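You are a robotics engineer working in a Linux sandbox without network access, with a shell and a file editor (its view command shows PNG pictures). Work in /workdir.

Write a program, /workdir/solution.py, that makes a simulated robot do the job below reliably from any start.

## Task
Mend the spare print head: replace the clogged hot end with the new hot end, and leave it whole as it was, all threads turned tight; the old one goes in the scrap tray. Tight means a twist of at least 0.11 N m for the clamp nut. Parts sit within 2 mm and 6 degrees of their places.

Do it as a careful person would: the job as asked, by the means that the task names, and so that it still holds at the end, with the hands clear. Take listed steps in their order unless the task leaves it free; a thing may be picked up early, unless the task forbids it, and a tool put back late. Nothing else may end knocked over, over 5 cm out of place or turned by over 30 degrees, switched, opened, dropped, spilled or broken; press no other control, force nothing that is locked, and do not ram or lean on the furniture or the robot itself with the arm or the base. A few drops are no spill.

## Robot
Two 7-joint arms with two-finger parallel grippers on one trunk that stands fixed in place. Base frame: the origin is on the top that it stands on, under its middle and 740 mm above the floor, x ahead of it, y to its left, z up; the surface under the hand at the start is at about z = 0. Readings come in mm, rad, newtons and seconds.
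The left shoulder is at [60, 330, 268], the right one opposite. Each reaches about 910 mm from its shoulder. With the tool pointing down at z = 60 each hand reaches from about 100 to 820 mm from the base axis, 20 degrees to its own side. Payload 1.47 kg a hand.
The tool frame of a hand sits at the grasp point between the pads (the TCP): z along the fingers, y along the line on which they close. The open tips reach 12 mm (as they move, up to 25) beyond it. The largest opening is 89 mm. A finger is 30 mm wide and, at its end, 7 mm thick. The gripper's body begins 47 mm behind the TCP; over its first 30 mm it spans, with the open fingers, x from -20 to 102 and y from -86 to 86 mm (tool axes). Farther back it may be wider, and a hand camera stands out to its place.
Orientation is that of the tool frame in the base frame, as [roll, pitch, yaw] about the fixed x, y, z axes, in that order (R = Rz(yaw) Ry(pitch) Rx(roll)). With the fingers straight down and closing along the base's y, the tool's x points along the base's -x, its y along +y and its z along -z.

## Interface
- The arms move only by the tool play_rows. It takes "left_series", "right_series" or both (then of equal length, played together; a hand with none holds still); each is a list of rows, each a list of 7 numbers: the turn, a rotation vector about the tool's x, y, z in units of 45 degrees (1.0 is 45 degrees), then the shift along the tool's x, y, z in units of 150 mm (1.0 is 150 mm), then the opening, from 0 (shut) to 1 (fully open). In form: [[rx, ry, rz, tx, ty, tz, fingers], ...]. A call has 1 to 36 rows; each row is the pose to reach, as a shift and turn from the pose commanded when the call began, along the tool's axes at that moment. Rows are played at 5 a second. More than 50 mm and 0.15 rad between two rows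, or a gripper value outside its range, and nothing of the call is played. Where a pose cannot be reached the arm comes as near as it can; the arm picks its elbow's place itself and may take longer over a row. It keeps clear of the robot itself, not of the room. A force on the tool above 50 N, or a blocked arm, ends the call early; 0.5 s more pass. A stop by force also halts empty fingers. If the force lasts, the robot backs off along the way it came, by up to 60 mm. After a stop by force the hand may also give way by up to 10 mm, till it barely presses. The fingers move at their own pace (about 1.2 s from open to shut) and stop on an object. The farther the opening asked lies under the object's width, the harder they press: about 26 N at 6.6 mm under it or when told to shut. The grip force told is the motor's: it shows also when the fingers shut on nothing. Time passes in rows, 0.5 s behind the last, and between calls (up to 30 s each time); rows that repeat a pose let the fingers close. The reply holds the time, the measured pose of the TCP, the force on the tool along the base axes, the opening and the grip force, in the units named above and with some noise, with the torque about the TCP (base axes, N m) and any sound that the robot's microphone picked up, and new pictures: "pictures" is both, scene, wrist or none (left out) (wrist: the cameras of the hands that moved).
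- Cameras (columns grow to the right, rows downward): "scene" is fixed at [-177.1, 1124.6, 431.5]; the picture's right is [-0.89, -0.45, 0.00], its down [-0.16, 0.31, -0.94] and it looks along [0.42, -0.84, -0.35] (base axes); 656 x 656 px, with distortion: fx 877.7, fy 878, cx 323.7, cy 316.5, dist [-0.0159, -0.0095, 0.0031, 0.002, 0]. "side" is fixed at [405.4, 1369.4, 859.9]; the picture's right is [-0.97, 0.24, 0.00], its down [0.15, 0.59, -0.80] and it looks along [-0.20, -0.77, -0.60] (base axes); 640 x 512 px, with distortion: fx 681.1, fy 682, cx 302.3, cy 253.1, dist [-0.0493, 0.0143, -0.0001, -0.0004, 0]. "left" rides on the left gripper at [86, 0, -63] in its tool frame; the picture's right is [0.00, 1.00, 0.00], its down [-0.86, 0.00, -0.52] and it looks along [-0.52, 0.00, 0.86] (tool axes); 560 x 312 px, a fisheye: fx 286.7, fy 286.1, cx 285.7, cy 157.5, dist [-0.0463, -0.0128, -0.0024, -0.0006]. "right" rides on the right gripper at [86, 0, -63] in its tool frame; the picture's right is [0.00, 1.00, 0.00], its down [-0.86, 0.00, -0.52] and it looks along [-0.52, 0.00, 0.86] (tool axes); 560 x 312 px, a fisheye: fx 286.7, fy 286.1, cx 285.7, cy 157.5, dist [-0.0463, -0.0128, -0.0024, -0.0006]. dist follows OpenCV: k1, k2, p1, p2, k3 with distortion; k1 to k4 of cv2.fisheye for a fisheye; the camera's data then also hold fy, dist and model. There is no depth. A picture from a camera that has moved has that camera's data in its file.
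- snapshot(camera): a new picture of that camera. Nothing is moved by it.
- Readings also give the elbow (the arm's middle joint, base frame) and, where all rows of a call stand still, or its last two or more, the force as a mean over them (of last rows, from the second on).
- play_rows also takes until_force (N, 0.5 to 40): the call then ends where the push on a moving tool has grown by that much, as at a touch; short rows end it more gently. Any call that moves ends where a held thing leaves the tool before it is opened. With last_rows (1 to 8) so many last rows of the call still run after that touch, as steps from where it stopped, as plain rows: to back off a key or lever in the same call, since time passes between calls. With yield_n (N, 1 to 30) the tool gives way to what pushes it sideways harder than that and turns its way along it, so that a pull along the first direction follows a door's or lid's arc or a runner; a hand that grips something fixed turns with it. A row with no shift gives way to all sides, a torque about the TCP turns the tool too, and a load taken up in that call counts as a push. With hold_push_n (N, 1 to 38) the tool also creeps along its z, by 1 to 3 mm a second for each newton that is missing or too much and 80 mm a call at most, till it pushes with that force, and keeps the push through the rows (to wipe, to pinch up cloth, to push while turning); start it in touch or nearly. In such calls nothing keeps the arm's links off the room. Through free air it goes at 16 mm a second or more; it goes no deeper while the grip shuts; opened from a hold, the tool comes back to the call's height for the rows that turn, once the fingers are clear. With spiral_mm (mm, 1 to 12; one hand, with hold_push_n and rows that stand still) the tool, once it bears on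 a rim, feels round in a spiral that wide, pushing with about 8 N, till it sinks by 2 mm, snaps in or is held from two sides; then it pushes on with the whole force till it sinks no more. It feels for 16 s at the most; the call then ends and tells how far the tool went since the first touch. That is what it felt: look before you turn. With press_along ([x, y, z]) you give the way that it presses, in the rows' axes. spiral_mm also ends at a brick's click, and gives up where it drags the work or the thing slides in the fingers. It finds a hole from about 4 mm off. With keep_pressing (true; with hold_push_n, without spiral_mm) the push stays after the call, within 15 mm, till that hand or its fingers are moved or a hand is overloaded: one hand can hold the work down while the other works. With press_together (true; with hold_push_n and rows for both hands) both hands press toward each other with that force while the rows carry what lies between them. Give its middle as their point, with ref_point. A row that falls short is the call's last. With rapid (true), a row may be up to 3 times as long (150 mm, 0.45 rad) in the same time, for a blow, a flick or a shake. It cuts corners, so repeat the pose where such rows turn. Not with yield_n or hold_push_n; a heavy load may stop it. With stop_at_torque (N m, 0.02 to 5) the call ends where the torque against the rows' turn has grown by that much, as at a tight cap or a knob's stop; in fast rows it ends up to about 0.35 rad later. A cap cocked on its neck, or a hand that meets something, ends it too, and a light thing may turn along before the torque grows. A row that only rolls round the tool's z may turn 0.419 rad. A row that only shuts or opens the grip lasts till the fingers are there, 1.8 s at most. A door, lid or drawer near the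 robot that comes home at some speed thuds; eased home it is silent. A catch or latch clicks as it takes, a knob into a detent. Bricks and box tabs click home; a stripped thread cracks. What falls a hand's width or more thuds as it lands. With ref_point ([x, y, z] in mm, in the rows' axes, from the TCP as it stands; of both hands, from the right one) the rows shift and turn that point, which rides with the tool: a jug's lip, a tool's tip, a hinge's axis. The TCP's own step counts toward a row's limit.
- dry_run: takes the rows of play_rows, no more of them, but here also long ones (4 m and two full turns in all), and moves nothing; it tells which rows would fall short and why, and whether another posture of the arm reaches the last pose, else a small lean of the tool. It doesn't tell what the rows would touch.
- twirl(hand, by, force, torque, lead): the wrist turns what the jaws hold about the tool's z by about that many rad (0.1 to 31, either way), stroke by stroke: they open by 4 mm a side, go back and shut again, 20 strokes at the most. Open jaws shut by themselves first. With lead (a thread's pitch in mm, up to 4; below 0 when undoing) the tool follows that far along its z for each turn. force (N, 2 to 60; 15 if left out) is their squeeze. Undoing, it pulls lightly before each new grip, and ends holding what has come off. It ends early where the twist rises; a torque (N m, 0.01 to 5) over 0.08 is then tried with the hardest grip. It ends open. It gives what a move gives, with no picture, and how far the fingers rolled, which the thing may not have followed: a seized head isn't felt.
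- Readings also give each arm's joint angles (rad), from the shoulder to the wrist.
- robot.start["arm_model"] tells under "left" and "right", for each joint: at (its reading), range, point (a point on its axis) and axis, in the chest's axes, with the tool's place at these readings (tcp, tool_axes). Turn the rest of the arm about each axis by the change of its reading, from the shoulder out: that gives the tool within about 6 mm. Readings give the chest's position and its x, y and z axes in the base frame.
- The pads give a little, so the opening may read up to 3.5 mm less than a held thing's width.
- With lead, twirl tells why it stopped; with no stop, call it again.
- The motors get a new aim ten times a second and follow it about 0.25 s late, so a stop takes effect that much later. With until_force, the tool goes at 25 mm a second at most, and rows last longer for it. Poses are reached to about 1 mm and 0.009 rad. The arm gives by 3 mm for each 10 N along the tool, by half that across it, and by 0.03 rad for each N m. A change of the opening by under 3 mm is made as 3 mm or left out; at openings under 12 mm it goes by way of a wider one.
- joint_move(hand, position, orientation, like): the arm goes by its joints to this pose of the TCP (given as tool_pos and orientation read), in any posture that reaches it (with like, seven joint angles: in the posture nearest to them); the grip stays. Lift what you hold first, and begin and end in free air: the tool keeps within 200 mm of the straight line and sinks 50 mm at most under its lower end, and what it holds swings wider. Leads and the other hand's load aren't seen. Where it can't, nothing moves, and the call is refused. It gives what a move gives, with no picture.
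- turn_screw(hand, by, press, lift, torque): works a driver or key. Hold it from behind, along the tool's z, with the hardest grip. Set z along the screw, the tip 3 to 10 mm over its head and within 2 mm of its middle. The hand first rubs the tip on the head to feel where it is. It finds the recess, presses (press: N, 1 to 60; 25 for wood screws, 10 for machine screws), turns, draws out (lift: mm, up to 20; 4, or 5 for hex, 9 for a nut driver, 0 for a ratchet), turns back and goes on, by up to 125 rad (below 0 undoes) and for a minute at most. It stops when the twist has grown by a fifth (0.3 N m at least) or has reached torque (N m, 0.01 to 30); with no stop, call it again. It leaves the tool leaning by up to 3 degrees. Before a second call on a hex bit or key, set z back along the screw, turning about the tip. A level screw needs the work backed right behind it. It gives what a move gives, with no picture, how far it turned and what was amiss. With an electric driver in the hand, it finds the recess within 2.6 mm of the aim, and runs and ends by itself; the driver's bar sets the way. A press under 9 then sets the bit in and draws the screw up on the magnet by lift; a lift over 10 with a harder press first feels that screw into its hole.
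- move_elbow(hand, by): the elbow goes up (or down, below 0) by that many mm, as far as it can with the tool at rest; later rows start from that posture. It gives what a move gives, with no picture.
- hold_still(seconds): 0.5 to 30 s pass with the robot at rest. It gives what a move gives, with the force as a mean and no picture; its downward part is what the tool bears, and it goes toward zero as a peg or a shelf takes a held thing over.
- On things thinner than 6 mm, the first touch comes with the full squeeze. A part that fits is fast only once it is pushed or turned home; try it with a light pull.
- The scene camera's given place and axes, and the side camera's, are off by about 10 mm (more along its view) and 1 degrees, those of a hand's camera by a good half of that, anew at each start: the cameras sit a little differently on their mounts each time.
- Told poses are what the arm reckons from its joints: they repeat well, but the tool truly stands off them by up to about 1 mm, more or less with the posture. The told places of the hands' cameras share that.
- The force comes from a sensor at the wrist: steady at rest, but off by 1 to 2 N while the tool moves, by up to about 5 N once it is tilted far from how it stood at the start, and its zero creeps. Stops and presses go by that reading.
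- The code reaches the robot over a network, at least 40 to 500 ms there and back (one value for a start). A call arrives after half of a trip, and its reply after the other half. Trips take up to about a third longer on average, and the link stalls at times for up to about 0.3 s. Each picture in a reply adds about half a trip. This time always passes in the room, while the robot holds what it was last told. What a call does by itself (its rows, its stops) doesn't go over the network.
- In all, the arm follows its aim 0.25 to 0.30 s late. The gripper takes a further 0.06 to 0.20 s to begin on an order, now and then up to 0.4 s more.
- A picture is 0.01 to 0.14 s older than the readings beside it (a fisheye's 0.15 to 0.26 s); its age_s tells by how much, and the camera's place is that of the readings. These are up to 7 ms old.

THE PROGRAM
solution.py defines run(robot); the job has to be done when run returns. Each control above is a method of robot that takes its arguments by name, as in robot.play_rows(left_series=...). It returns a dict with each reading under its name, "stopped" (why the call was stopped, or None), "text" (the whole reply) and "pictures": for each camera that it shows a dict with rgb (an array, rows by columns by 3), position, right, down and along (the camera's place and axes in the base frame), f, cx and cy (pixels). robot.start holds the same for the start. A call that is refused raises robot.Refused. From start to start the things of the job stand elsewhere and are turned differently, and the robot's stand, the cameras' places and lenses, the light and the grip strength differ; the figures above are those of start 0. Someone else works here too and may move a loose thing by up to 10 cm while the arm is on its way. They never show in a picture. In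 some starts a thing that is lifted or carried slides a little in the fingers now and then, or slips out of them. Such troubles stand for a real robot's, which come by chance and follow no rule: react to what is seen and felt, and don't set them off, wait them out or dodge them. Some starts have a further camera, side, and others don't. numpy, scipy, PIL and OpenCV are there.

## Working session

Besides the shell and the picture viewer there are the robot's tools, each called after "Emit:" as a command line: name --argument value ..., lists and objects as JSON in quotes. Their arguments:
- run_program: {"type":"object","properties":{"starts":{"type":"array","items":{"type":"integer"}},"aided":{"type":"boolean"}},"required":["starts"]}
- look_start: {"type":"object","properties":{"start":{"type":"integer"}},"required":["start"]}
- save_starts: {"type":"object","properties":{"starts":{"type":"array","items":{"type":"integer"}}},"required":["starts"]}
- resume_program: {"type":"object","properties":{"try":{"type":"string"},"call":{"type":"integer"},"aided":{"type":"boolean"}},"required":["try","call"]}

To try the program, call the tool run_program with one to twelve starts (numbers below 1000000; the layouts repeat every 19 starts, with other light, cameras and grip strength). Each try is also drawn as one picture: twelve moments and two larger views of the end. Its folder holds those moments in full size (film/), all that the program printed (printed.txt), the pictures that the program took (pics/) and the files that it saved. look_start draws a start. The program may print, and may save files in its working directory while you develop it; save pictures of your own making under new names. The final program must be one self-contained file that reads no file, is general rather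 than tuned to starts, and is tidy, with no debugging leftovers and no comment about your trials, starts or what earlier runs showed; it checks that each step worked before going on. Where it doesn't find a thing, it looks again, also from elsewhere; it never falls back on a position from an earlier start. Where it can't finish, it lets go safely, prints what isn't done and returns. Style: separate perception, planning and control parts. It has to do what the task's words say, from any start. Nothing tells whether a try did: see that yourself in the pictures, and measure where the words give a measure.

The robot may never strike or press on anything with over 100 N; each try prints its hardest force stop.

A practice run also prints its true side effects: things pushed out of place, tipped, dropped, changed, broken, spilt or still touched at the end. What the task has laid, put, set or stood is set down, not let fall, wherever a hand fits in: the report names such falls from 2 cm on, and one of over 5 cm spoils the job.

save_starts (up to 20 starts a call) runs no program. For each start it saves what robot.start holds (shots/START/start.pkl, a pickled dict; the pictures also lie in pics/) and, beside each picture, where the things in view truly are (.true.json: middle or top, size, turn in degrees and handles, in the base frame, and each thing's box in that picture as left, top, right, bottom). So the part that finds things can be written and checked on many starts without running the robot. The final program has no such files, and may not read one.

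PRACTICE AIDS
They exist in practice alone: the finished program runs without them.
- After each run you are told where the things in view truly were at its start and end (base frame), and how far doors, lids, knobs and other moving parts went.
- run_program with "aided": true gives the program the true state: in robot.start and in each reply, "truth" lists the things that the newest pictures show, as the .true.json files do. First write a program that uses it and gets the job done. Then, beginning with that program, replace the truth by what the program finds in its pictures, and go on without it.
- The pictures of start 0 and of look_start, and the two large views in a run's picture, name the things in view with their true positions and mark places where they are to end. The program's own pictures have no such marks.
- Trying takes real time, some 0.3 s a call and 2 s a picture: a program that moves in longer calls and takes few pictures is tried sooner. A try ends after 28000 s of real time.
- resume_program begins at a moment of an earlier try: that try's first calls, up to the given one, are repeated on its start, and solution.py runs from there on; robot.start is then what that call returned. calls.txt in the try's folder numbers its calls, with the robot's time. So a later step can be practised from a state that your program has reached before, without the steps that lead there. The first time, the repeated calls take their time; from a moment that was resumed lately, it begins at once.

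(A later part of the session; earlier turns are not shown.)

```bash
cd /workdir && cat src/a_head.py src/b5_things.py src/c1_scene.py
```

```text
"""Replace the clogged hot end of the spare print head.

Lengths are in mm, angles in rad, poses are 4 x 4 matrices in the base frame.
PERCEPTION finds the things in the hand cameras' pictures, PLANNING chooses
postures, routes and places, CONTROL moves the arms and does the job.
"""
import collections
import contextlib
import functools
import itertools

import cv2
import numpy as np
from scipy import ndimage
from scipy.sparse import csgraph, csr_matrix
from scipy.spatial import ConvexHull, cKDTree
from scipy.spatial.transform import Rotation


class Trouble(Exception):
    """A step could not be done."""


class OutOfReach(Trouble):
    """The arm has no clear posture or way for what is wanted."""


class Slipped(Trouble):
    """A held part has left the fingers."""


class Askew(Trouble):
    """A held part has to be set down and taken again."""


# =============================================================================
# GEOMETRY
# =============================================================================

def rot(axis, angle):
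    """Rotation matrices about the x (0), y (1) or z (2) axis."""
    angle = np.asarray(angle, float)
    R = np.zeros(angle.shape + (3, 3))
    j, k = (axis + 1) % 3, (axis + 2) % 3
    R[..., axis, axis] = 1
    R[..., j, j] = R[..., k, k] = np.cos(angle)
    R[..., k, j] = np.sin(angle)
    R[..., j, k] = -np.sin(angle)
    return R


def pose(position=(0, 0, 0), R=np.eye(3)):
    T = np.zeros(np.broadcast_shapes(np.shape(position)[:-1], R.shape[:-2]) + (4, 4))
    T[..., :3, :3], T[..., :3, 3], T[..., 3, 3] = R, position, 1
    return T


def shift(x=0.0, y=0.0, z=0.0):
    return pose((x, y, z))


def turn(angle, axis=2):
    return pose(R=rot(axis, angle))


def flat(x, y, z, yaw):
    return pose((x, y, z), rot(2, yaw))


def twist(v):
    """The pose of a shift v[:3] and a rotation vector v[3:]."""
    return pose(v[:3], Rotation.from_rotvec(v[3:]).as_matrix())


def untwist(T):
    return np.r_[T[:3, 3], Rotation.from_matrix(T[:3, :3]).as_rotvec()]


def apply(T, points):
    return np.asarray(points, float) @ T[:3, :3].T + T[:3, 3]


def rotate(R, v):
    return np.einsum('...ij,...j->...i', R, v)


def transposed(R):
    return np.swapaxes(R, -1, -2)


def yaw_of(T):
    return np.arctan2(T[1, 0], T[0, 0])


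def wrap(angle):
    return (angle + np.pi) % (2 * np.pi) - np.pi


inv = np.linalg.inv
norm = np.linalg.norm
DOWN = turn(np.pi, 0)       # a tool that points down, its camera on the +x side

class Thing:
    """A thing of the job, and where it is believed to be."""

    def __init__(self, name, kind):
        self.name, self.kind, self.model = name, kind, kind.model
        self.at = None

    def box(self):
        low, high = self.model.corners.min(0), self.model.corners.max(0)
        return self.at @ pose((low + high) / 2), (high - low) / 2

    @property
    def lie(self):
        return self.kind.lie(self.at)

    @property
    def middle(self):
        return apply(self.at, self.model.corners.mean(0))

    def spot(self, picture, allowed, screens=()):
        """Look for the thing in a close picture, at its place or near it. Gives the sighting, or None."""
        kind, sure = self.kind, picture.camera.calibrated
        matches = [kind.refined(picture, kind.likeness(picture, shift(z=z) @ self.at, 35)[1])
                   for z in ((0,) if sure else (-14, 0, 14))]
        if max(score for score, _ in matches) < 0.65 or sure and len(kind.lies) > 1:
            matches += kind.candidates(picture, lambda points, picture: allowed(points, picture) & (
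                norm(points[:, :2] - self.middle[:2], axis=1) < 140))
        spread, reaches = (((4, 4, 0.5, 0.3 if kind is HOT_ENDS else 0.005, 0.005, 0.1), (6, 4, 3, 2, 1.5)) if sure else
                           ((8, 8, 10, 0.02, 0.02, 0.1), (12, 10, 8, 6, 4, 3, 2, 1.5)))
        guesses = [at for score, at in sorted(matches, key=lambda match: -match[0]) if score > 0.5]
        if guesses and norm((guesses[0] - self.at)[:3, 3]) < 15:
            guesses.append(self.at)
        sightings = [Sighting(self.model, picture, at, spread, reaches, screens, kind.lie(at).rest[:3, :3]) for at in guesses]
        best = max((s for s in sightings if s.support > 0.33), default=None,
                   key=lambda s: s.support + (len(kind.lies) > 1 and kind.likeness(picture, s.pose)[0]))
        if best:
            lie = kind.lie(best.pose)
            yaw, before = (yaw_of(at @ inv(lie.rest)) for at in (best.pose, self.at))
            yaw = before + wrap((yaw - before) * lie.symmetry) / lie.symmetry
            self.at = flat(*best.pose[:2, 3], 0, yaw) @ lie.rest
        return best


class Part(Thing):
    """A part of the print head: its seat there, and the grip in which it is taken out and put in."""

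    def __init__(self, name, kind, seat, grip, seated=True):
        super().__init__(name, kind)
        self.seat, self.grip, self.seated = seat, grip @ DOWN, seated
        self.hold = kind.lies[0].hold
        self.held = None            # its pose in the tool frame while a hand holds it
        self.makeshift = False      # whether it is held in some other grip
        self.body = HEAT_SINK if kind is HOT_ENDS else kind.model       # what looks the same however it is rolled

    def spheres(self):
        """The held part as spheres in the tool frame."""
        corners = self.model.corners[ConvexHull(self.model.corners).vertices]
        corners = corners[np.unique((corners / 8).round(), axis=0, return_index=True)[1]]
        return np.c_[apply(self.held, corners), np.full(len(corners), 3)]

    def carrier(self, place):
        """The tool pose that has the held part at a place."""
        return place @ inv(self.held)

    def measure_held(self, picture):
        """Where the part sits between the fingers, which it may have slid down in. Tells whether the picture bears that out."""
        gripped = picture.tool @ inv(self.grip)
        spread = (0.1, 0.3, 3, 0.005, 0.003, 0.01) if self.kind is HOT_ENDS else (0.3, 0.3, 3, 0.005, 0.02, 0.01)
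        best = clearest(Sighting(self.body, picture, gripped @ shift(z=z), spread, (6, 4, 3, 2, 1.5)) for z in (0, 4, -4, -8, -12))
        if best.support < 0.45:
            best = clearest([best] + [Sighting(self.body, picture, picture.tool @ shift(x, 0, z + 18) @ turn(pitch, 1) @ shift(z=-18)
                                               @ inv(self.grip), (2, 1, 3, 0.02, 0.1, 0.05), (8, 5, 3, 2, 1.5))
                                      for x, z, pitch in itertools.product((0, -5, 5), (0, 6), (0, -0.25, 0.25))])
        if best.support > 0.38:
            self.held = inv(picture.tool) @ best.pose
        return best.support > 0.38

    def misfit(self, picture, head, screens):
        """How far the part lies off its seat, as a shift and a turn; None if it isn't seen there."""
        seat = head @ self.seat
        spread = {NUTS: (0.2, 0.2, 3, 0.02, 0.02, 0.001), HOT_ENDS: (0.3, 0.5, 3, 0.001, 0.02, 0.01),
                  SHROUDS: (1, 1, 3, 0.05, 0.05, 0.05)}[self.kind]
        best = clearest(Sighting(self.body, picture, seat @ shift(z=z), spread, screens=screens) for z in (0, 3, 6))
        return untwist(inv(seat) @ best.pose) if best.support > 0.4 else None


def heater_roll(picture, at):
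    """How far the heater block of a hot end is turned about its axis; it looks the same after half a turn."""
    def fit(roll):
        return Sighting(HEATER, picture, at @ turn(roll, 0), (1, 0.3, 0.5, 0.1, 0.003, 0.003), (3, 2, 1.5), [(HEAT_SINK, at)])

    def roll_of(sighting):
        return wrap(2 * untwist(inv(at) @ sighting.pose)[3]) / 2

    best = max(map(fit, np.arange(-9, 9) * np.pi / 18), key=lambda s: s.support - 0.06 * abs(roll_of(s)))
    return roll_of(fit(roll_of(fit(roll_of(best)))))


def raised(T, by):
    return shift(z=by) @ T


def above(T):
    """The pose over T at which the hand and its load are clear of all that is low."""
    return raised(T, max(0.0, Scene.HOVER - T[2, 3]))


def compass(count):
    return np.arange(count) * 2 * np.pi / count


def leaning_grips(lie):
    """Costs and poses of grips by a lie's hold that keep the hand off the bench, both in taking and in setting down."""
    hold, hand, grips = lie.hold, hand_spheres(lie.hold.width), []
    for pitch, yaw in itertools.product(compass(36), compass(2)):
        for aside in (0, 4, -4, 8, -8, 11, -11):
            grip = hold.line @ turn(pitch, 1) @ turn(yaw) @ shift(aside, 0, hold.depth - tip_reach(hold.width))
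            tools = np.array([lie.rest, hold.toward]) @ grip
            if tilt_of(tools).max() < 1.05 and min((apply(T, hand[:, :3])[:, 2] - hand[:, 3]).min() for T in tools) > 2:
                grips.append((3 * (tilt_of(tools) ** 2).sum() + abs(aside) / 4, grip))
                break
    return grips


def grips_of(part):
    """Ways to take a part: the cost, a turn of the part that makes no odds, and the tool's pose in the part's frame."""
    if part.lie.symmetry > 2:
        turns = [(0, turn(yaw)) for yaw in compass(12)]
    elif part.kind is HOT_ENDS and not part.seated:
        turns = [(10 * abs(lean), turn(lean, 0) @ shift(z=8 * abs(lean))) for lean in (0, 0.12, -0.12, 0.22, -0.22)]
    else:
        turns = [(0, shift())]
    grips = [(0, part.grip)] if part.lie is part.kind.lies[0] else []
    if not part.seated:
        grips += [(25 + cost, grip) for cost, grip in leaning_grips(part.lie)]
    return [(a + b, way, grip) for a, way in turns for b, grip in grips]


class Scene:
    """The bench and the things on it, and the choice of poses and places among them."""
    LOW = 85.0          # nothing on the bench but the leaflets is taller than this
    HOVER = 140.0
    STEEP = np.arctan2(0.517, 0.856)       # the lean of the tool that makes its camera look straight down

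    def __init__(self, robot_spheres, shoulders):
        self.bench, self.shoulders = BenchMap(robot_spheres), shoulders
        self.outline, self.leaflets = self.bench.outline(), None
        self.head, self.tray = Thing('print head', HEADS), Thing('scrap tray', TRAYS)
        self.nut = Part('clamp nut', NUTS, NUT_SEAT, shift(z=38.5))
        self.shroud = Part('fan shroud', SHROUDS, SHROUD_SEAT, shift(-14, 0, 37))
        self.old = Part('clogged hot end', HOT_ENDS, HOT_END_SEAT, shift(z=19.5))
        self.new = Part('new hot end', HOT_ENDS, HOT_END_SEAT, shift(z=19.5), seated=False)
        self.parts = [self.nut, self.shroud, self.old, self.new]

    def place_head(self, at):
        self.head.at = at
        for part in self.parts:
            if part.seated:
                part.at = at @ part.seat

    def head_model(self, but=None):
        """The head with the parts that are on it now."""
        return joined((CARRIAGE, shift()), *[(p.model, p.seat) for p in self.parts if p.seated and p is not but])

    def standing(self, but=None):
        """The loose things whose places on the bench are known."""
        loose = [part for part in self.parts if not part.seated and part.held is None]
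        return [thing for thing in [self.tray, *loose] if thing is not but and thing.at is not None]

    def filter_for(self, thing):
        """Tells which points of a picture could be this thing: on the bench, and not part of something else."""
        def allowed(points, picture):
            free = (points[:, :2] @ self.outline[:, :2].T + self.outline[:, 2]).max(-1) < 0
            free &= norm(points[:, :2], axis=1) > 50
            for leaflet in self.leaflets:
                free &= ~LEAFLET.hides(apply(inv(leaflet), picture.eye[:3, 3]), apply(inv(leaflet), points))
            boxes = [other.box() for other in self.standing(thing) if other is not self.tray or thing is self.nut]
            if thing is not self.head and self.head.at is not None:
                boxes += self.head_boxes()
            for frame, half in boxes:
                free &= (abs(apply(inv(frame), points)[:, :2]) > half[:2] + 4).any(1)
            return free
        return allowed

    def candidates(self, thing, pictures):
        """Where the thing may be, the likeliest place first."""
        matches = [match for picture in pictures for match in thing.kind.candidates(picture, self.filter_for(thing))]
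        matches, places, middle = sorted(matches, key=lambda match: -match[0]), [], thing.model.corners.mean(0)
        while matches and matches[0][0] > 0.3:
            near = [norm(apply(at - matches[0][1], middle)) < 30 for _, at in matches]
            scores = [score for (score, _), close in zip(matches, near) if close]
            places.append((scores[0] + 0.1 * sum(scores[1:3]), matches[0][1]))
            matches = [match for match, close in zip(matches, near) if not close]
        return [at for _, at in sorted(places, key=lambda place: -place[0])]

    def head_boxes(self):
        """The carriage with the parts on it, the rail under it and the rail's foot plate."""
        height = 81 if self.nut.seated else 69 if self.shroud.seated else 63
        return [(self.head.at @ shift(-1, 0, height / 2), np.array([35, 33, height / 2])),
                (self.head.at @ shift(z=12), np.array([10, 55, 12])), (self.head.at, np.array([20, 75, 3]))]

    def obstacles(self, spheres, near=None):
        """For travel, everything low counts as a raised floor. For work near things, the others count one by one."""
        if self.leaflets is None:
            return Obstacles(275, self.outline, [], spheres)
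        boxes = [(leaflet @ LEAN @ shift(33, 0, 153), np.array([37, 214, 157])) for leaflet in self.leaflets]
        boxes += [(leaflet @ shift(140, 0, 80), np.array([57, 214, 80])) for leaflet in self.leaflets]
        if near is None:
            return Obstacles(self.LOW, self.outline, boxes, spheres)
        boxes += [thing.box() for thing in self.standing() if thing not in near]
        return Obstacles(-50, self.outline, boxes + ([] if self.head in near else self.head_boxes()), spheres)

    def entries(self, planner, poses, hand, spheres, near):
        """The postures, with their costs, from which an arm can work through these poses."""
        poses, free = waypoints(poses), self.obstacles(spheres)
        gap = (self.obstacles(spheres, near) if len(poses) > 1 else free).clearance(poses, hand).min()
        if gap < -2 or free.clearance(poses[0], hand) < 5:
            return np.zeros((0, 7)), np.zeros(0)
        q, cost = planner.entries(poses, hand, free)
        return q, cost + max(0, 20 - gap) / 5 + max(0, 3 - gap)

    def plan(self, planner, q, hand, spheres, options, near):
        """The cheapest option that an arm can work through from posture q, and the waypoints to its first pose."""
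        goals, costs, owners, best = [], [], [], np.inf
        for index in np.argsort([cost for cost, _ in options], kind='stable'):
            cost, poses = options[index]
            if cost > best or len(goals) >= 40:
                break
            postures, strains = self.entries(planner, poses, hand, spheres, near)
            if len(postures):
                goals.append(postures)
                costs.append(cost + strains)
                owners += [index] * len(postures)
                best = min(best, (costs[-1] + norm((postures - q) * planner.EFFORT, axis=1)).min())
        if not goals:
            raise OutOfReach('no clear posture for the arm')
        way, goal = planner.route(q, np.vstack(goals), np.concatenate(costs), hand, self.obstacles(spheres))
        return owners[goal], way

    def least_cost(self, planner, hand, spheres, options, near):
        """The cost of the first option, from the cheapest on, that an arm could work through."""
        for cost, poses in sorted(options, key=lambda option: option[0]):
            _, strains = self.entries(planner, poses, hand, spheres, near)
            if len(strains):
                return cost + strains.min()
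        return np.inf

    # Each of the following gives options: a cost, and the tool poses to work through.

    def views(self, point, distance, leans=(0, 0.25, 0.5)):
        """Poses from which the camera has a point in the middle of its picture."""
        return [(lean, [flat(*point, yaw) @ DOWN @ turn(lean, 1) @ turn(-self.STEEP, 1) @ shift(z=-distance)
                        @ turn(self.STEEP, 1) @ shift(-86, 0, 63)]) for lean in leans for yaw in compass(12)]

    def rests(self, shoulder):
        """Poses for an idle hand, high up and far from the work."""
        work = np.array([thing.at[:2, 3] for thing in [self.head, *self.standing()]])
        places = shoulder[:2] + [(r * np.cos(a), r * np.sin(a)) for r in (300, 420) for a in compass(12)]
        return [(max(0, 650 - norm(work - place, axis=1).min()) / 40, [flat(*place, 420, yaw) @ DOWN])
                for place in places for yaw in compass(4)]

    def grips(self, part):
        """Ways to come down on a part and take it."""
        return [(cost, [above(T), T]) for cost, way, grip in grips_of(part) for T in [part.at @ way @ grip]]

    def rollings(self, part, roll):
        """Ways to roll a hot end back in its fork: over it, gripping it at a lean, and leaning the other way."""
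        options = []
        for span, share in itertools.product((0.44, 0.2), (0.5, 0, 1)):
            by = np.clip(roll, -span, span)
            start, end = (part.at @ turn(by * k, 0) @ shift(z=1.5) @ part.grip for k in (share, share - 1))
            if abs(by) * max(share, 1 - share) < 0.23:
                options.append((10 * abs(roll - by) + abs(share - 0.5), [above(start), start, end]))
        return options

    def strokes(self, tighten):
        """Ways to turn the nut: over it, at the start of a stroke, and at its end."""
        nut = self.head.at @ NUT_SEAT
        return [((2.6 - span) * 2, [above(start), start, start @ turn(span if tighten else -span)])
                for span in (2.6, 2.0, 1.5, 1.0, 0.6) for start in [nut @ turn(yaw) @ self.nut.grip for yaw in compass(18)]]

    def parking(self, part, shunned):
        """Costs and poses of free places near the head for a part to stand."""
        room = ndimage.distance_transform_edt(self.bench.bare)[::5, ::5].ravel() * self.bench.CELL
        points = self.bench.cells[::5, ::5].reshape(-1, 3)
        for frame, half in [thing.box() for thing in self.standing(part)] + self.head_boxes():
            room = np.minimum(room, norm(np.maximum(abs(apply(inv(frame), points)[:, :2]) - half[:2], 0), axis=1))
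        for point in shunned:
            room = np.minimum(room, norm(points[:, :2] - point, axis=1))
        spare = room - (32 if part is self.nut else 50)
        cost = norm(points - self.head.at[:3, 3], axis=1) / 70 + np.maximum(0, 25 - spare) / 15 + np.where(spare < 0, np.inf, 0)
        for shoulder in self.shoulders:
            cost += np.maximum(0, 240 - norm(points[:, :2] - shoulder[:2], axis=1)) / 25
        if part is not self.new:
            cost += np.maximum(0, 130 - norm(points - self.new.at[:3, 3], axis=1)) / 25
        places = []
        while len(places) < 30 and np.isfinite(cost.min()):
            places.append((cost.min(), points[cost.argmin()]))
            cost[norm(points - places[-1][1], axis=1) < 35] = np.inf
        centred = shift(*-(part.hold.toward @ part.hold.line)[:2, 3]) @ part.hold.toward
        return [(cost, flat(*point, yaw) @ centred) for cost, point in places for yaw in compass(8)]

    def in_tray(self):
        """Costs and poses of places for the old hot end on the tray's floor."""
        return [(abs(x) / 20 + abs(np.sin(yaw)), self.tray.at @ flat(x, 0, 4, yaw) @ BY_FINS.toward)
                for x in (0, -15, 15) for yaw in compass(12)]

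    def lookouts(self, around):
        """Points that cover the bench, the nearest to a place first."""
        points, chosen = self.bench.top(), [around]
        points = points[np.argsort(norm(points - around, axis=1))]
        while True:
            points = points[norm(points - chosen[-1], axis=1) > 170]
            if not len(points):
                return chosen
            chosen.append(points[0])
```

```bash
cd /workdir && cat src/e_job.py
```

```text
class Job:
    """The steps of the job. One arm does the work; the other keeps out of its way."""
    PITCH = 0.8 / (2 * np.pi)       # of the nut's thread, in mm per rad
    TIGHT = 0.11

    def __init__(self, robot):
        self.robot = robot
        self.arms = [Arm(robot, 'left'), Arm(robot, 'right')]
        self.scene = Scene(np.vstack([MAST] + [arm.spheres() for arm in self.arms]),
                           [arm.kin.shoulder for arm in self.arms])

    def steps(self):
        scene = self.scene
        return [
            ('find the print head, the new hot end and the scrap tray', self.get_ready),
            ('take off the clamp nut', lambda: self.shift_part(scene.nut, self.park)),
            ('take off the fan shroud', lambda: self.shift_part(scene.shroud, self.park)),
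            ('put the clogged hot end in the scrap tray', lambda: self.shift_part(scene.old, self.scrap)),
            ('put in the new hot end', lambda: self.shift_part(scene.new, self.fit_hot_end)),
            ('put on the fan shroud', lambda: self.shift_part(scene.shroud, self.fit_shroud)),
            ('put on the clamp nut and tighten it', lambda: self.shift_part(scene.nut, self.fit_nut)),
        ]

    @property
    def other(self):
        return self.arms[self.arm is self.arms[0]]

    # ---- Getting about ------------------------------------------------------

    def rise(self):
        """Go straight up until the hand is clear of the low things."""
        if self.arm.aim[2, 3] < Scene.HOVER - 1:
            self.arm.line(above(self.arm.aim))

    def travel(self, options, near=()):
        """Go to the first pose of the best option, and give that option's index."""
        arm, reason = self.arm, None
        for _ in range(6):
            self.rise()
            index, way = self.scene.plan(arm.planner, arm.q, arm.hand, self.other.spheres(), options, near)
            reason = arm.follow(way)
            if not reason:
                return index
            options = [(cost + 3 * (k == index), poses) for k, (cost, poses) in enumerate(options)]
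        raise OutOfReach(f'the arm did not get there: {reason}')

    def can_travel(self, options):
        try:
            self.travel(options)
        except OutOfReach:
            return False
        return True

    def picture(self):
        picture = self.arm.picture()
        if self.arm.load is None:
            self.scene.bench.add(picture)
        return picture

    # ---- Finding things -----------------------------------------------------

    def get_ready(self):
        scene = self.scene
        self.survey()
        for thing in (scene.head, scene.tray, scene.new):
            thing.at = next(iter(scene.candidates(thing, scene.bench.pictures)), None)
        if scene.head.at is None:
            self.search(scene.head)
        scene.place_head(scene.head.at)
        self.arm = max(self.arms, key=self.unfitness)
        self.change_hands()
        scene.leaflets = scene.bench.leaflets()
        for thing in (scene.new, scene.tray):
            if not self.confirm(thing, scene.bench.pictures):
                self.search(thing)

    def change_hands(self):
        """Set down what is held, go out of the way and let the other arm take over."""
        scene = self.scene
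        if self.arm.load:
            self.park(self.arm.load)
        self.can_travel(scene.rests(self.arm.kin.shoulder))
        self.arm = self.other
        for thing in [scene.head] if scene.nut.seated else [scene.shroud, scene.tray, scene.new]:
            if not self.arm.camera.calibrated and thing.lie is thing.kind.lies[0]:
                with contextlib.suppress(Trouble):
                    self.calibrate(thing)
        if not self.arm.camera.calibrated:
            raise Trouble(f'the {self.arm.side} hand gets no good view of the work')
        scene.place_head(scene.head.at)

    def survey(self):
        """Look over the bench from high up, going further out only as far as it is seen to reach."""
        scene = self.scene
        for arm in self.arms:
            scene.bench.add(Picture(arm.camera, self.robot.start['pictures'][arm.side]['rgb'], arm.tool, arm.width))
            if arm.tool[2, 3] < 330:
                arm.line(raised(arm.aim, 330 - arm.tool[2, 3]))
        for self.arm in self.arms[::-1]:
            side = np.sign(self.arm.kin.shoulder[1])
            for y, xs in ((110, (340, 230)), (130, (170, 230)), (330, (400, 300, 230)), (560, (330, 230, 130))):
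                scene.outline = scene.bench.outline()
                if any(self.can_travel(scene.views((x, side * y, 0), 470, [Scene.STEEP])) for x in xs):
                    self.picture()
        scene.outline, scene.leaflets = scene.bench.outline(), scene.bench.leaflets()

    def unfitness(self, arm):
        """How ill an arm is placed for the job."""
        scene = self.scene
        idle = self.arms[arm is self.arms[0]]
        base = np.vstack([idle.planner.body(idle.q, idle.hand)[0], [*idle.kin.shoulder, 140]])

        def cost(options, part, *near):
            return scene.least_cost(arm.planner, hand_spheres(part.hold.opening), base, options, near)

        total = cost(scene.strokes(False), scene.nut, scene.head)
        total += sum(cost(scene.grips(part), part, scene.head) for part in (scene.shroud, scene.old))
        if scene.new.at is not None:
            total += min(6, cost(scene.grips(scene.new), scene.new, scene.new))
        if scene.tray.at is not None:
            total += min(15, cost([(c, [above(at @ scene.old.grip), at @ scene.old.grip]) for c, at in scene.in_tray()],
                                  scene.old, scene.tray))
        return total + abs(norm(scene.head.at[:2, 3] - arm.kin.shoulder[:2]) - 400) / 200

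    def calibrate(self, thing):
        """Look at a thing from all sides, to learn both its pose and how the camera sits on the hand."""
        camera, visited, sightings = self.arm.camera, [], []

        def sameness(T):
            gaps = [abs(wrap(yaw_of(T) - yaw_of(seen))) + abs(T[2, 3] - seen[2, 3]) / 150 for seen in visited]
            return 1.5 - min(gaps + [1.5])

        while len(sightings) < 6:
            if len(visited) == 12:
                raise Trouble(f'the {thing.name} is not seen well')
            angle, distance = 2.6 * len(visited), 185 if len(visited) % 3 else 260
            point = thing.middle + 35 * np.array([np.cos(angle), np.sin(angle), 0])
            self.travel([(cost + 5 * sameness(poses[0]), poses) for cost, poses in self.scene.views(point, distance)])
            visited.append(self.arm.tool)
            sightings += filter(None, [thing.spot(self.picture(), self.scene.filter_for(thing))])
        for _ in range(3):
            thing.at = fuse(sightings, thing.at, (10, 10, 1e-3, 1e-5, 1e-5, 0.2), calibrate=camera)
            sightings = [Sighting(thing.model, s.picture, thing.at, (2, 2, 2, 0.01, 0.01, 0.03)) for s in sightings]
        camera.calibrated = True

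    def confirm(self, thing, pictures):
        """Take a close look at what may be the thing in these pictures. Tells whether it is found."""
        for thing.at in self.scene.candidates(thing, pictures)[:5]:
            if (any(self.can_travel(self.scene.views(thing.middle, distance)) for distance in (230, 320))
                    and thing.spot(self.picture(), self.scene.filter_for(thing))):
                return True
        return False

    def search(self, thing):
        """Look for a thing round where it was last, then all over the bench."""
        last = thing.at if thing.at is not None else self.arm.tool
        for point in self.scene.lookouts(last[:2, 3]):
            if (any(self.can_travel(self.scene.views((*point, 0), distance, (0.25, 0.5))) for distance in (340, 450))
                    and self.confirm(thing, [self.picture()])):
                return
        thing.at = None
        raise Trouble(f'the {thing.name} is not to be found')

    def sight_head(self, picture, but=None):
        """The head's pose as the arm reckons it in its present posture."""
        scene, part = self.scene, self.arm.load
        screens = [(part.model, picture.tool @ part.held)] if part else []
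        sighting = Sighting(scene.head_model(but), picture, scene.head.at, (2, 2, 1, 0.003, 0.003, 0.02), screens=screens)
        if sighting.support < 0.3:
            raise Trouble('the print head does not look as it should')
        return fuse([sighting], scene.head.at, (0.7, 0.7, 0.4, 0.001, 0.001, 0.004))

    def sight_load(self):
        """Take a picture, and measure in it how the part sits in the hand."""
        picture = self.picture()
        if not self.arm.load.measure_held(picture):
            raise Askew(f'the {self.arm.load.name} does not sit in the hand as it should')
        return picture

    # ---- Taking and setting down --------------------------------------------

    def shift_part(self, part, deliver):
        """Take a part and deliver it; if it slips out or ends up amiss, find it and begin again."""
        for _ in range(20):
            try:
                if part.held is None:
                    self.unscrew() if part is self.scene.nut and part.seated else self.pick(part)
                if part.makeshift:
                    self.park(part)
                elif deliver(part):
                    return
            except Slipped:
                self.arm.release()
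                self.search(part)
            except Askew:
                part.makeshift = True
            except OutOfReach:
                self.change_hands()
        raise Trouble(f'the {part.name} does not get to its place')

    def pick(self, part):
        arm, scene = self.arm, self.scene
        for _ in range(6):
            self.rise()
            part.hold = part.lie.hold
            arm.fingers(part.hold.opening)
            _, way, grip = grips_of(part)[self.travel(scene.grips(part), [scene.head if part.seated else part])]
            if self.home_in(part, way @ grip) and self.shut_on(part):
                arm.take(part, inv(grip), makeshift=grip is not part.grip)
                if arm.line(raised(arm.aim, 20), step=3, until_force=15):
                    raise Trouble(f'the {part.name} does not come free')
                return self.rise()
        raise Trouble(f'the {part.name} could not be gripped')

    def home_in(self, part, grip):
        """Bring the open fingers down round a part, looking twice on the way. Tells whether they got there."""
        arm = self.arm
        for height in (35, 12):
            expected, picture = part.at, self.picture()
            if part.seated:
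                part.at = self.sight_head(picture) @ part.seat
            elif not part.spot(picture, self.scene.filter_for(part)):
                self.search(part)
                return False
            moved = untwist(inv(expected) @ part.at)
            if norm(moved[:3]) + 60 * norm(moved[3:]) > 12 or arm.line(raised(part.at @ grip, height), until_force=8):
                return False
        return not arm.line(part.at @ grip, step=1.5, until_force=5)

    def shut_on(self, part):
        self.arm.fingers(0)
        if abs(self.arm.width - part.hold.width) < 3:
            return True
        self.arm.fingers(part.hold.opening)
        return False

    def lower(self, goal, height, beyond):
        """Feel the way down from a height over a pose. Gives the height left at the touch."""
        arm = self.arm
        if not arm.line(raised(goal, height), until_force=6):
            arm.line(raised(goal, -beyond), step=0.6, until_force=3.5)
        return arm.tool[2, 3] - goal[2, 3]

    def carry_over(self, part, places, near=()):
        """Carry a part over the best of these places (cost, pose), and give that place."""
        options = [(cost, [above(T), T]) for cost, place in places for T in [part.carrier(place)]]
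        return places[self.travel(options, near)][1]

    def set_down(self, part, place, slack=6):
        """Set the part down on its place and let go, unless something is in the way. Tells whether it did."""
        if self.lower(part.carrier(place), 9, 4) > slack:
            return False
        self.arm.release()
        part.at = place
        self.arm.line(raised(self.arm.aim, 45), step=8)
        return True

    def park(self, part):
        scene, shunned = self.scene, []
        for _ in range(6):
            place = self.carry_over(part, scene.parking(part, shunned))
            if not part.makeshift:
                part.measure_held(self.picture())
            if self.set_down(part, place, 6 + 10 * len(shunned)):
                if not part.spot(self.picture(), scene.filter_for(part)):
                    self.search(part)
                return True
            shunned.append(place[:2, 3])
        raise Trouble(f'there is no free place for the {part.name}')

    def scrap(self, part):
        scene, tray = self.scene, self.scene.tray
        for _ in range(6):
            expected = tray.at
            place = self.carry_over(part, scene.in_tray(), [tray])
            picture = self.sight_load()
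            if not tray.spot(picture, scene.filter_for(tray), [(part.model, picture.tool @ part.held)]):
                self.search(tray)
            elif norm(tray.at - expected) < 15 and self.set_down(part, tray.at @ inv(expected) @ place):
                self.picture()
                return True
        raise Trouble(f'the {part.name} does not get into the tray')

    # ---- Putting the head together ------------------------------------------

    def insert(self, part, seat, proud=0.0):
        """Lower the held part onto a seat in the head, feeling for the way in if it catches. Gives the head's pose."""
        goal = part.carrier(self.scene.head.at @ seat)
        for aside in (0, 0, 0.8, -0.8, 0, 1.5, -1.5):
            self.arm.line(raised(goal, 28), step=10)
            head = self.sight_head(self.sight_load())
            goal = raised(part.carrier(head @ shift(y=aside) @ seat), proud)
            height = self.lower(goal, 12, 2.5)
            if height < 2.8 or self.slide_in(head[:3, 0]) > min(4, height - 2.5):
                return head
        raise Trouble(f'the {part.name} does not go into its place')

    def slide_in(self, along):
        """Slide the part to and fro on the rim that it rests on until it sinks. Gives how far it sank."""
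        arm = self.arm
        start, level = arm.aim, arm.tool[2, 3]
        for way in (-1.5, 1.5, -3, 3):
            arm.rub(pose(way * along) @ start)
            if arm.tool[2, 3] < level - 1:
                arm.rub(arm.tool)
                break
        return level - arm.tool[2, 3]

    def inspect(self, part):
        """From just above, see how far a part lies off its seat. Gives that, or None, and the picture."""
        self.arm.line(raised(self.arm.aim, 30), step=8)
        picture = self.picture()
        head = self.sight_head(picture)
        part.at = head @ part.seat
        return part.misfit(picture, head, [(self.scene.head_model(part), head)]), picture

    def seat(self, part):
        """Carry a part to the head, put it in its seat and let go."""
        self.carry_over(part, [(0, self.scene.head.at @ part.seat)], [self.scene.head])
        self.sight_load()
        self.insert(part, part.seat)
        self.arm.release()
        part.seated = True

    def fit_hot_end(self, part):
        self.seat(part)
        for _ in range(12):
            misfit, picture = self.inspect(part)
            if misfit is None or norm(misfit[:3]) > 3:
                return False
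            roll = heater_roll(picture, part.at)
            if abs(roll) < 0.07:
                return True
            options = self.scene.rollings(part, roll)
            _, start, end = options[self.travel(options, [self.scene.head])][1]
            if self.home_in(part, inv(part.at) @ start) and self.shut_on(part):
                self.arm.line(self.arm.aim @ inv(start) @ end, angle_step=0.04)
                self.arm.fingers(part.hold.opening)
        print(f'The heater block of the {part.name} may not be square.')
        return True

    def fit_shroud(self, part):
        self.seat(part)
        misfit, _ = self.inspect(part)
        return misfit is not None and norm(misfit[:3]) < 2 and norm(misfit[3:]) < 0.06

    # ---- The clamp nut ------------------------------------------------------

    def reach_over_nut(self, tighten):
        """Go over the nut's stud. Gives the grip at which strokes begin, in the nut's frame, and their angle."""
        options = self.scene.strokes(tighten)
        _, start, end = options[self.travel(options, [self.scene.head])][1]
        return inv(self.scene.head.at @ NUT_SEAT) @ start, untwist(inv(start) @ end)[5]

    def regrip_nut(self, start):
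        """Let go of the nut, roll back to where strokes begin and grip it again. Gives the force with open fingers."""
        self.arm.fingers(self.scene.nut.hold.opening)
        self.arm.roll(start)
        force = self.arm.read('wrist_force')
        if not self.shut_on(self.scene.nut):
            raise Slipped('the clamp nut is not between the fingers')
        return force

    def unscrew(self):
        """Turn the nut off, stroke by stroke, with a light pull that lifts it once it is free."""
        arm, nut = self.arm, self.scene.nut
        arm.fingers(nut.hold.opening)
        grip, angle = self.reach_over_nut(tighten=False)
        if not any(self.home_in(nut, grip) or self.rise() for _ in range(3)):
            raise Trouble('the fingers do not get round the clamp nut')
        start = nut.at @ grip
        for _ in range(int(80 / abs(angle))):
            unloaded = self.regrip_nut(start)
            arm.line(raised(start, 3.2) @ turn(angle))
            pull = (unloaded - arm.read('wrist_force'))[2]
            if pull < 2 and not arm.line(raised(arm.aim, 12), step=1, until_force=7):
                arm.take(nut, inv(nut.grip) @ shift(z=3))
                return self.rise()
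        raise Trouble('the clamp nut does not come off')

    def fit_nut(self, nut):
        arm = self.arm
        grip, angle = self.reach_over_nut(tighten=True)
        self.sight_load()
        stud = self.insert(nut, NUT_SEAT @ grip @ inv(nut.grip), proud=5) @ NUT_SEAT
        start = stud @ grip
        arm.line(stud @ turn(-angle) @ inv(stud) @ raised(arm.aim, -1), angle_step=0.1, stop_at_torque=0.1)
        arm.release()
        nut.seated = True

        def stroke(by, torque, speed):
            """Tells whether the twist rose to this torque."""
            self.regrip_nut(start)
            arm.line(raised(start, -0.2 - self.PITCH * by) @ turn(by), angle_step=speed, stop_at_torque=torque)
            return 'torque' in (arm.reading['stopped'] or '')

        tight, firm_tries = False, 0
        for _ in range(int(60 / angle)):
            if stroke(angle, 0.07, 0.14):
                stroke(min(angle, 1.2), 1.7 * self.TIGHT, 0.04)
                tight, firm_tries = stroke(min(angle, 0.6), 1.2 * self.TIGHT, 0.03), firm_tries + 1
            if tight or firm_tries == 5:
                break
        arm.fingers(nut.hold.opening)
        misfit, _ = self.inspect(nut)
        down = misfit is not None and misfit[2] < 2
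        if down and not tight:
            raise Trouble('the clamp nut cannot be felt to be tight')
        return down

    # ---- Ending -------------------------------------------------------------

    def withdraw(self):
        """Set down what is still held, at a free place or else right below, and take the hand up and clear."""
        arm = self.arm
        with contextlib.suppress(Trouble, self.robot.Refused):
            if arm.load:
                self.park(arm.load)
        with contextlib.suppress(Trouble, self.robot.Refused):
            if arm.load:
                arm.line(raised(arm.aim, 20 - arm.aim[2, 3]), until_force=4)
        with contextlib.suppress(Trouble, self.robot.Refused):
            arm.load = None
            if arm.opening == 0:
                arm.fingers(arm.width + 10)
            self.rise()
            if self.scene.head.at is not None:
                self.travel(self.scene.views(self.scene.head.at[:3, 3], 330))


def run(robot):
    job = Job(robot)
    steps = job.steps()
    try:
        while steps:
            steps[0][1]()
            steps.pop(0)
    except (Trouble, robot.Refused) as reason:
        print(f'Stopped: {reason}. Not done: ' + '; '.join(name for name, _ in steps) + '.')
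    job.withdraw()
```

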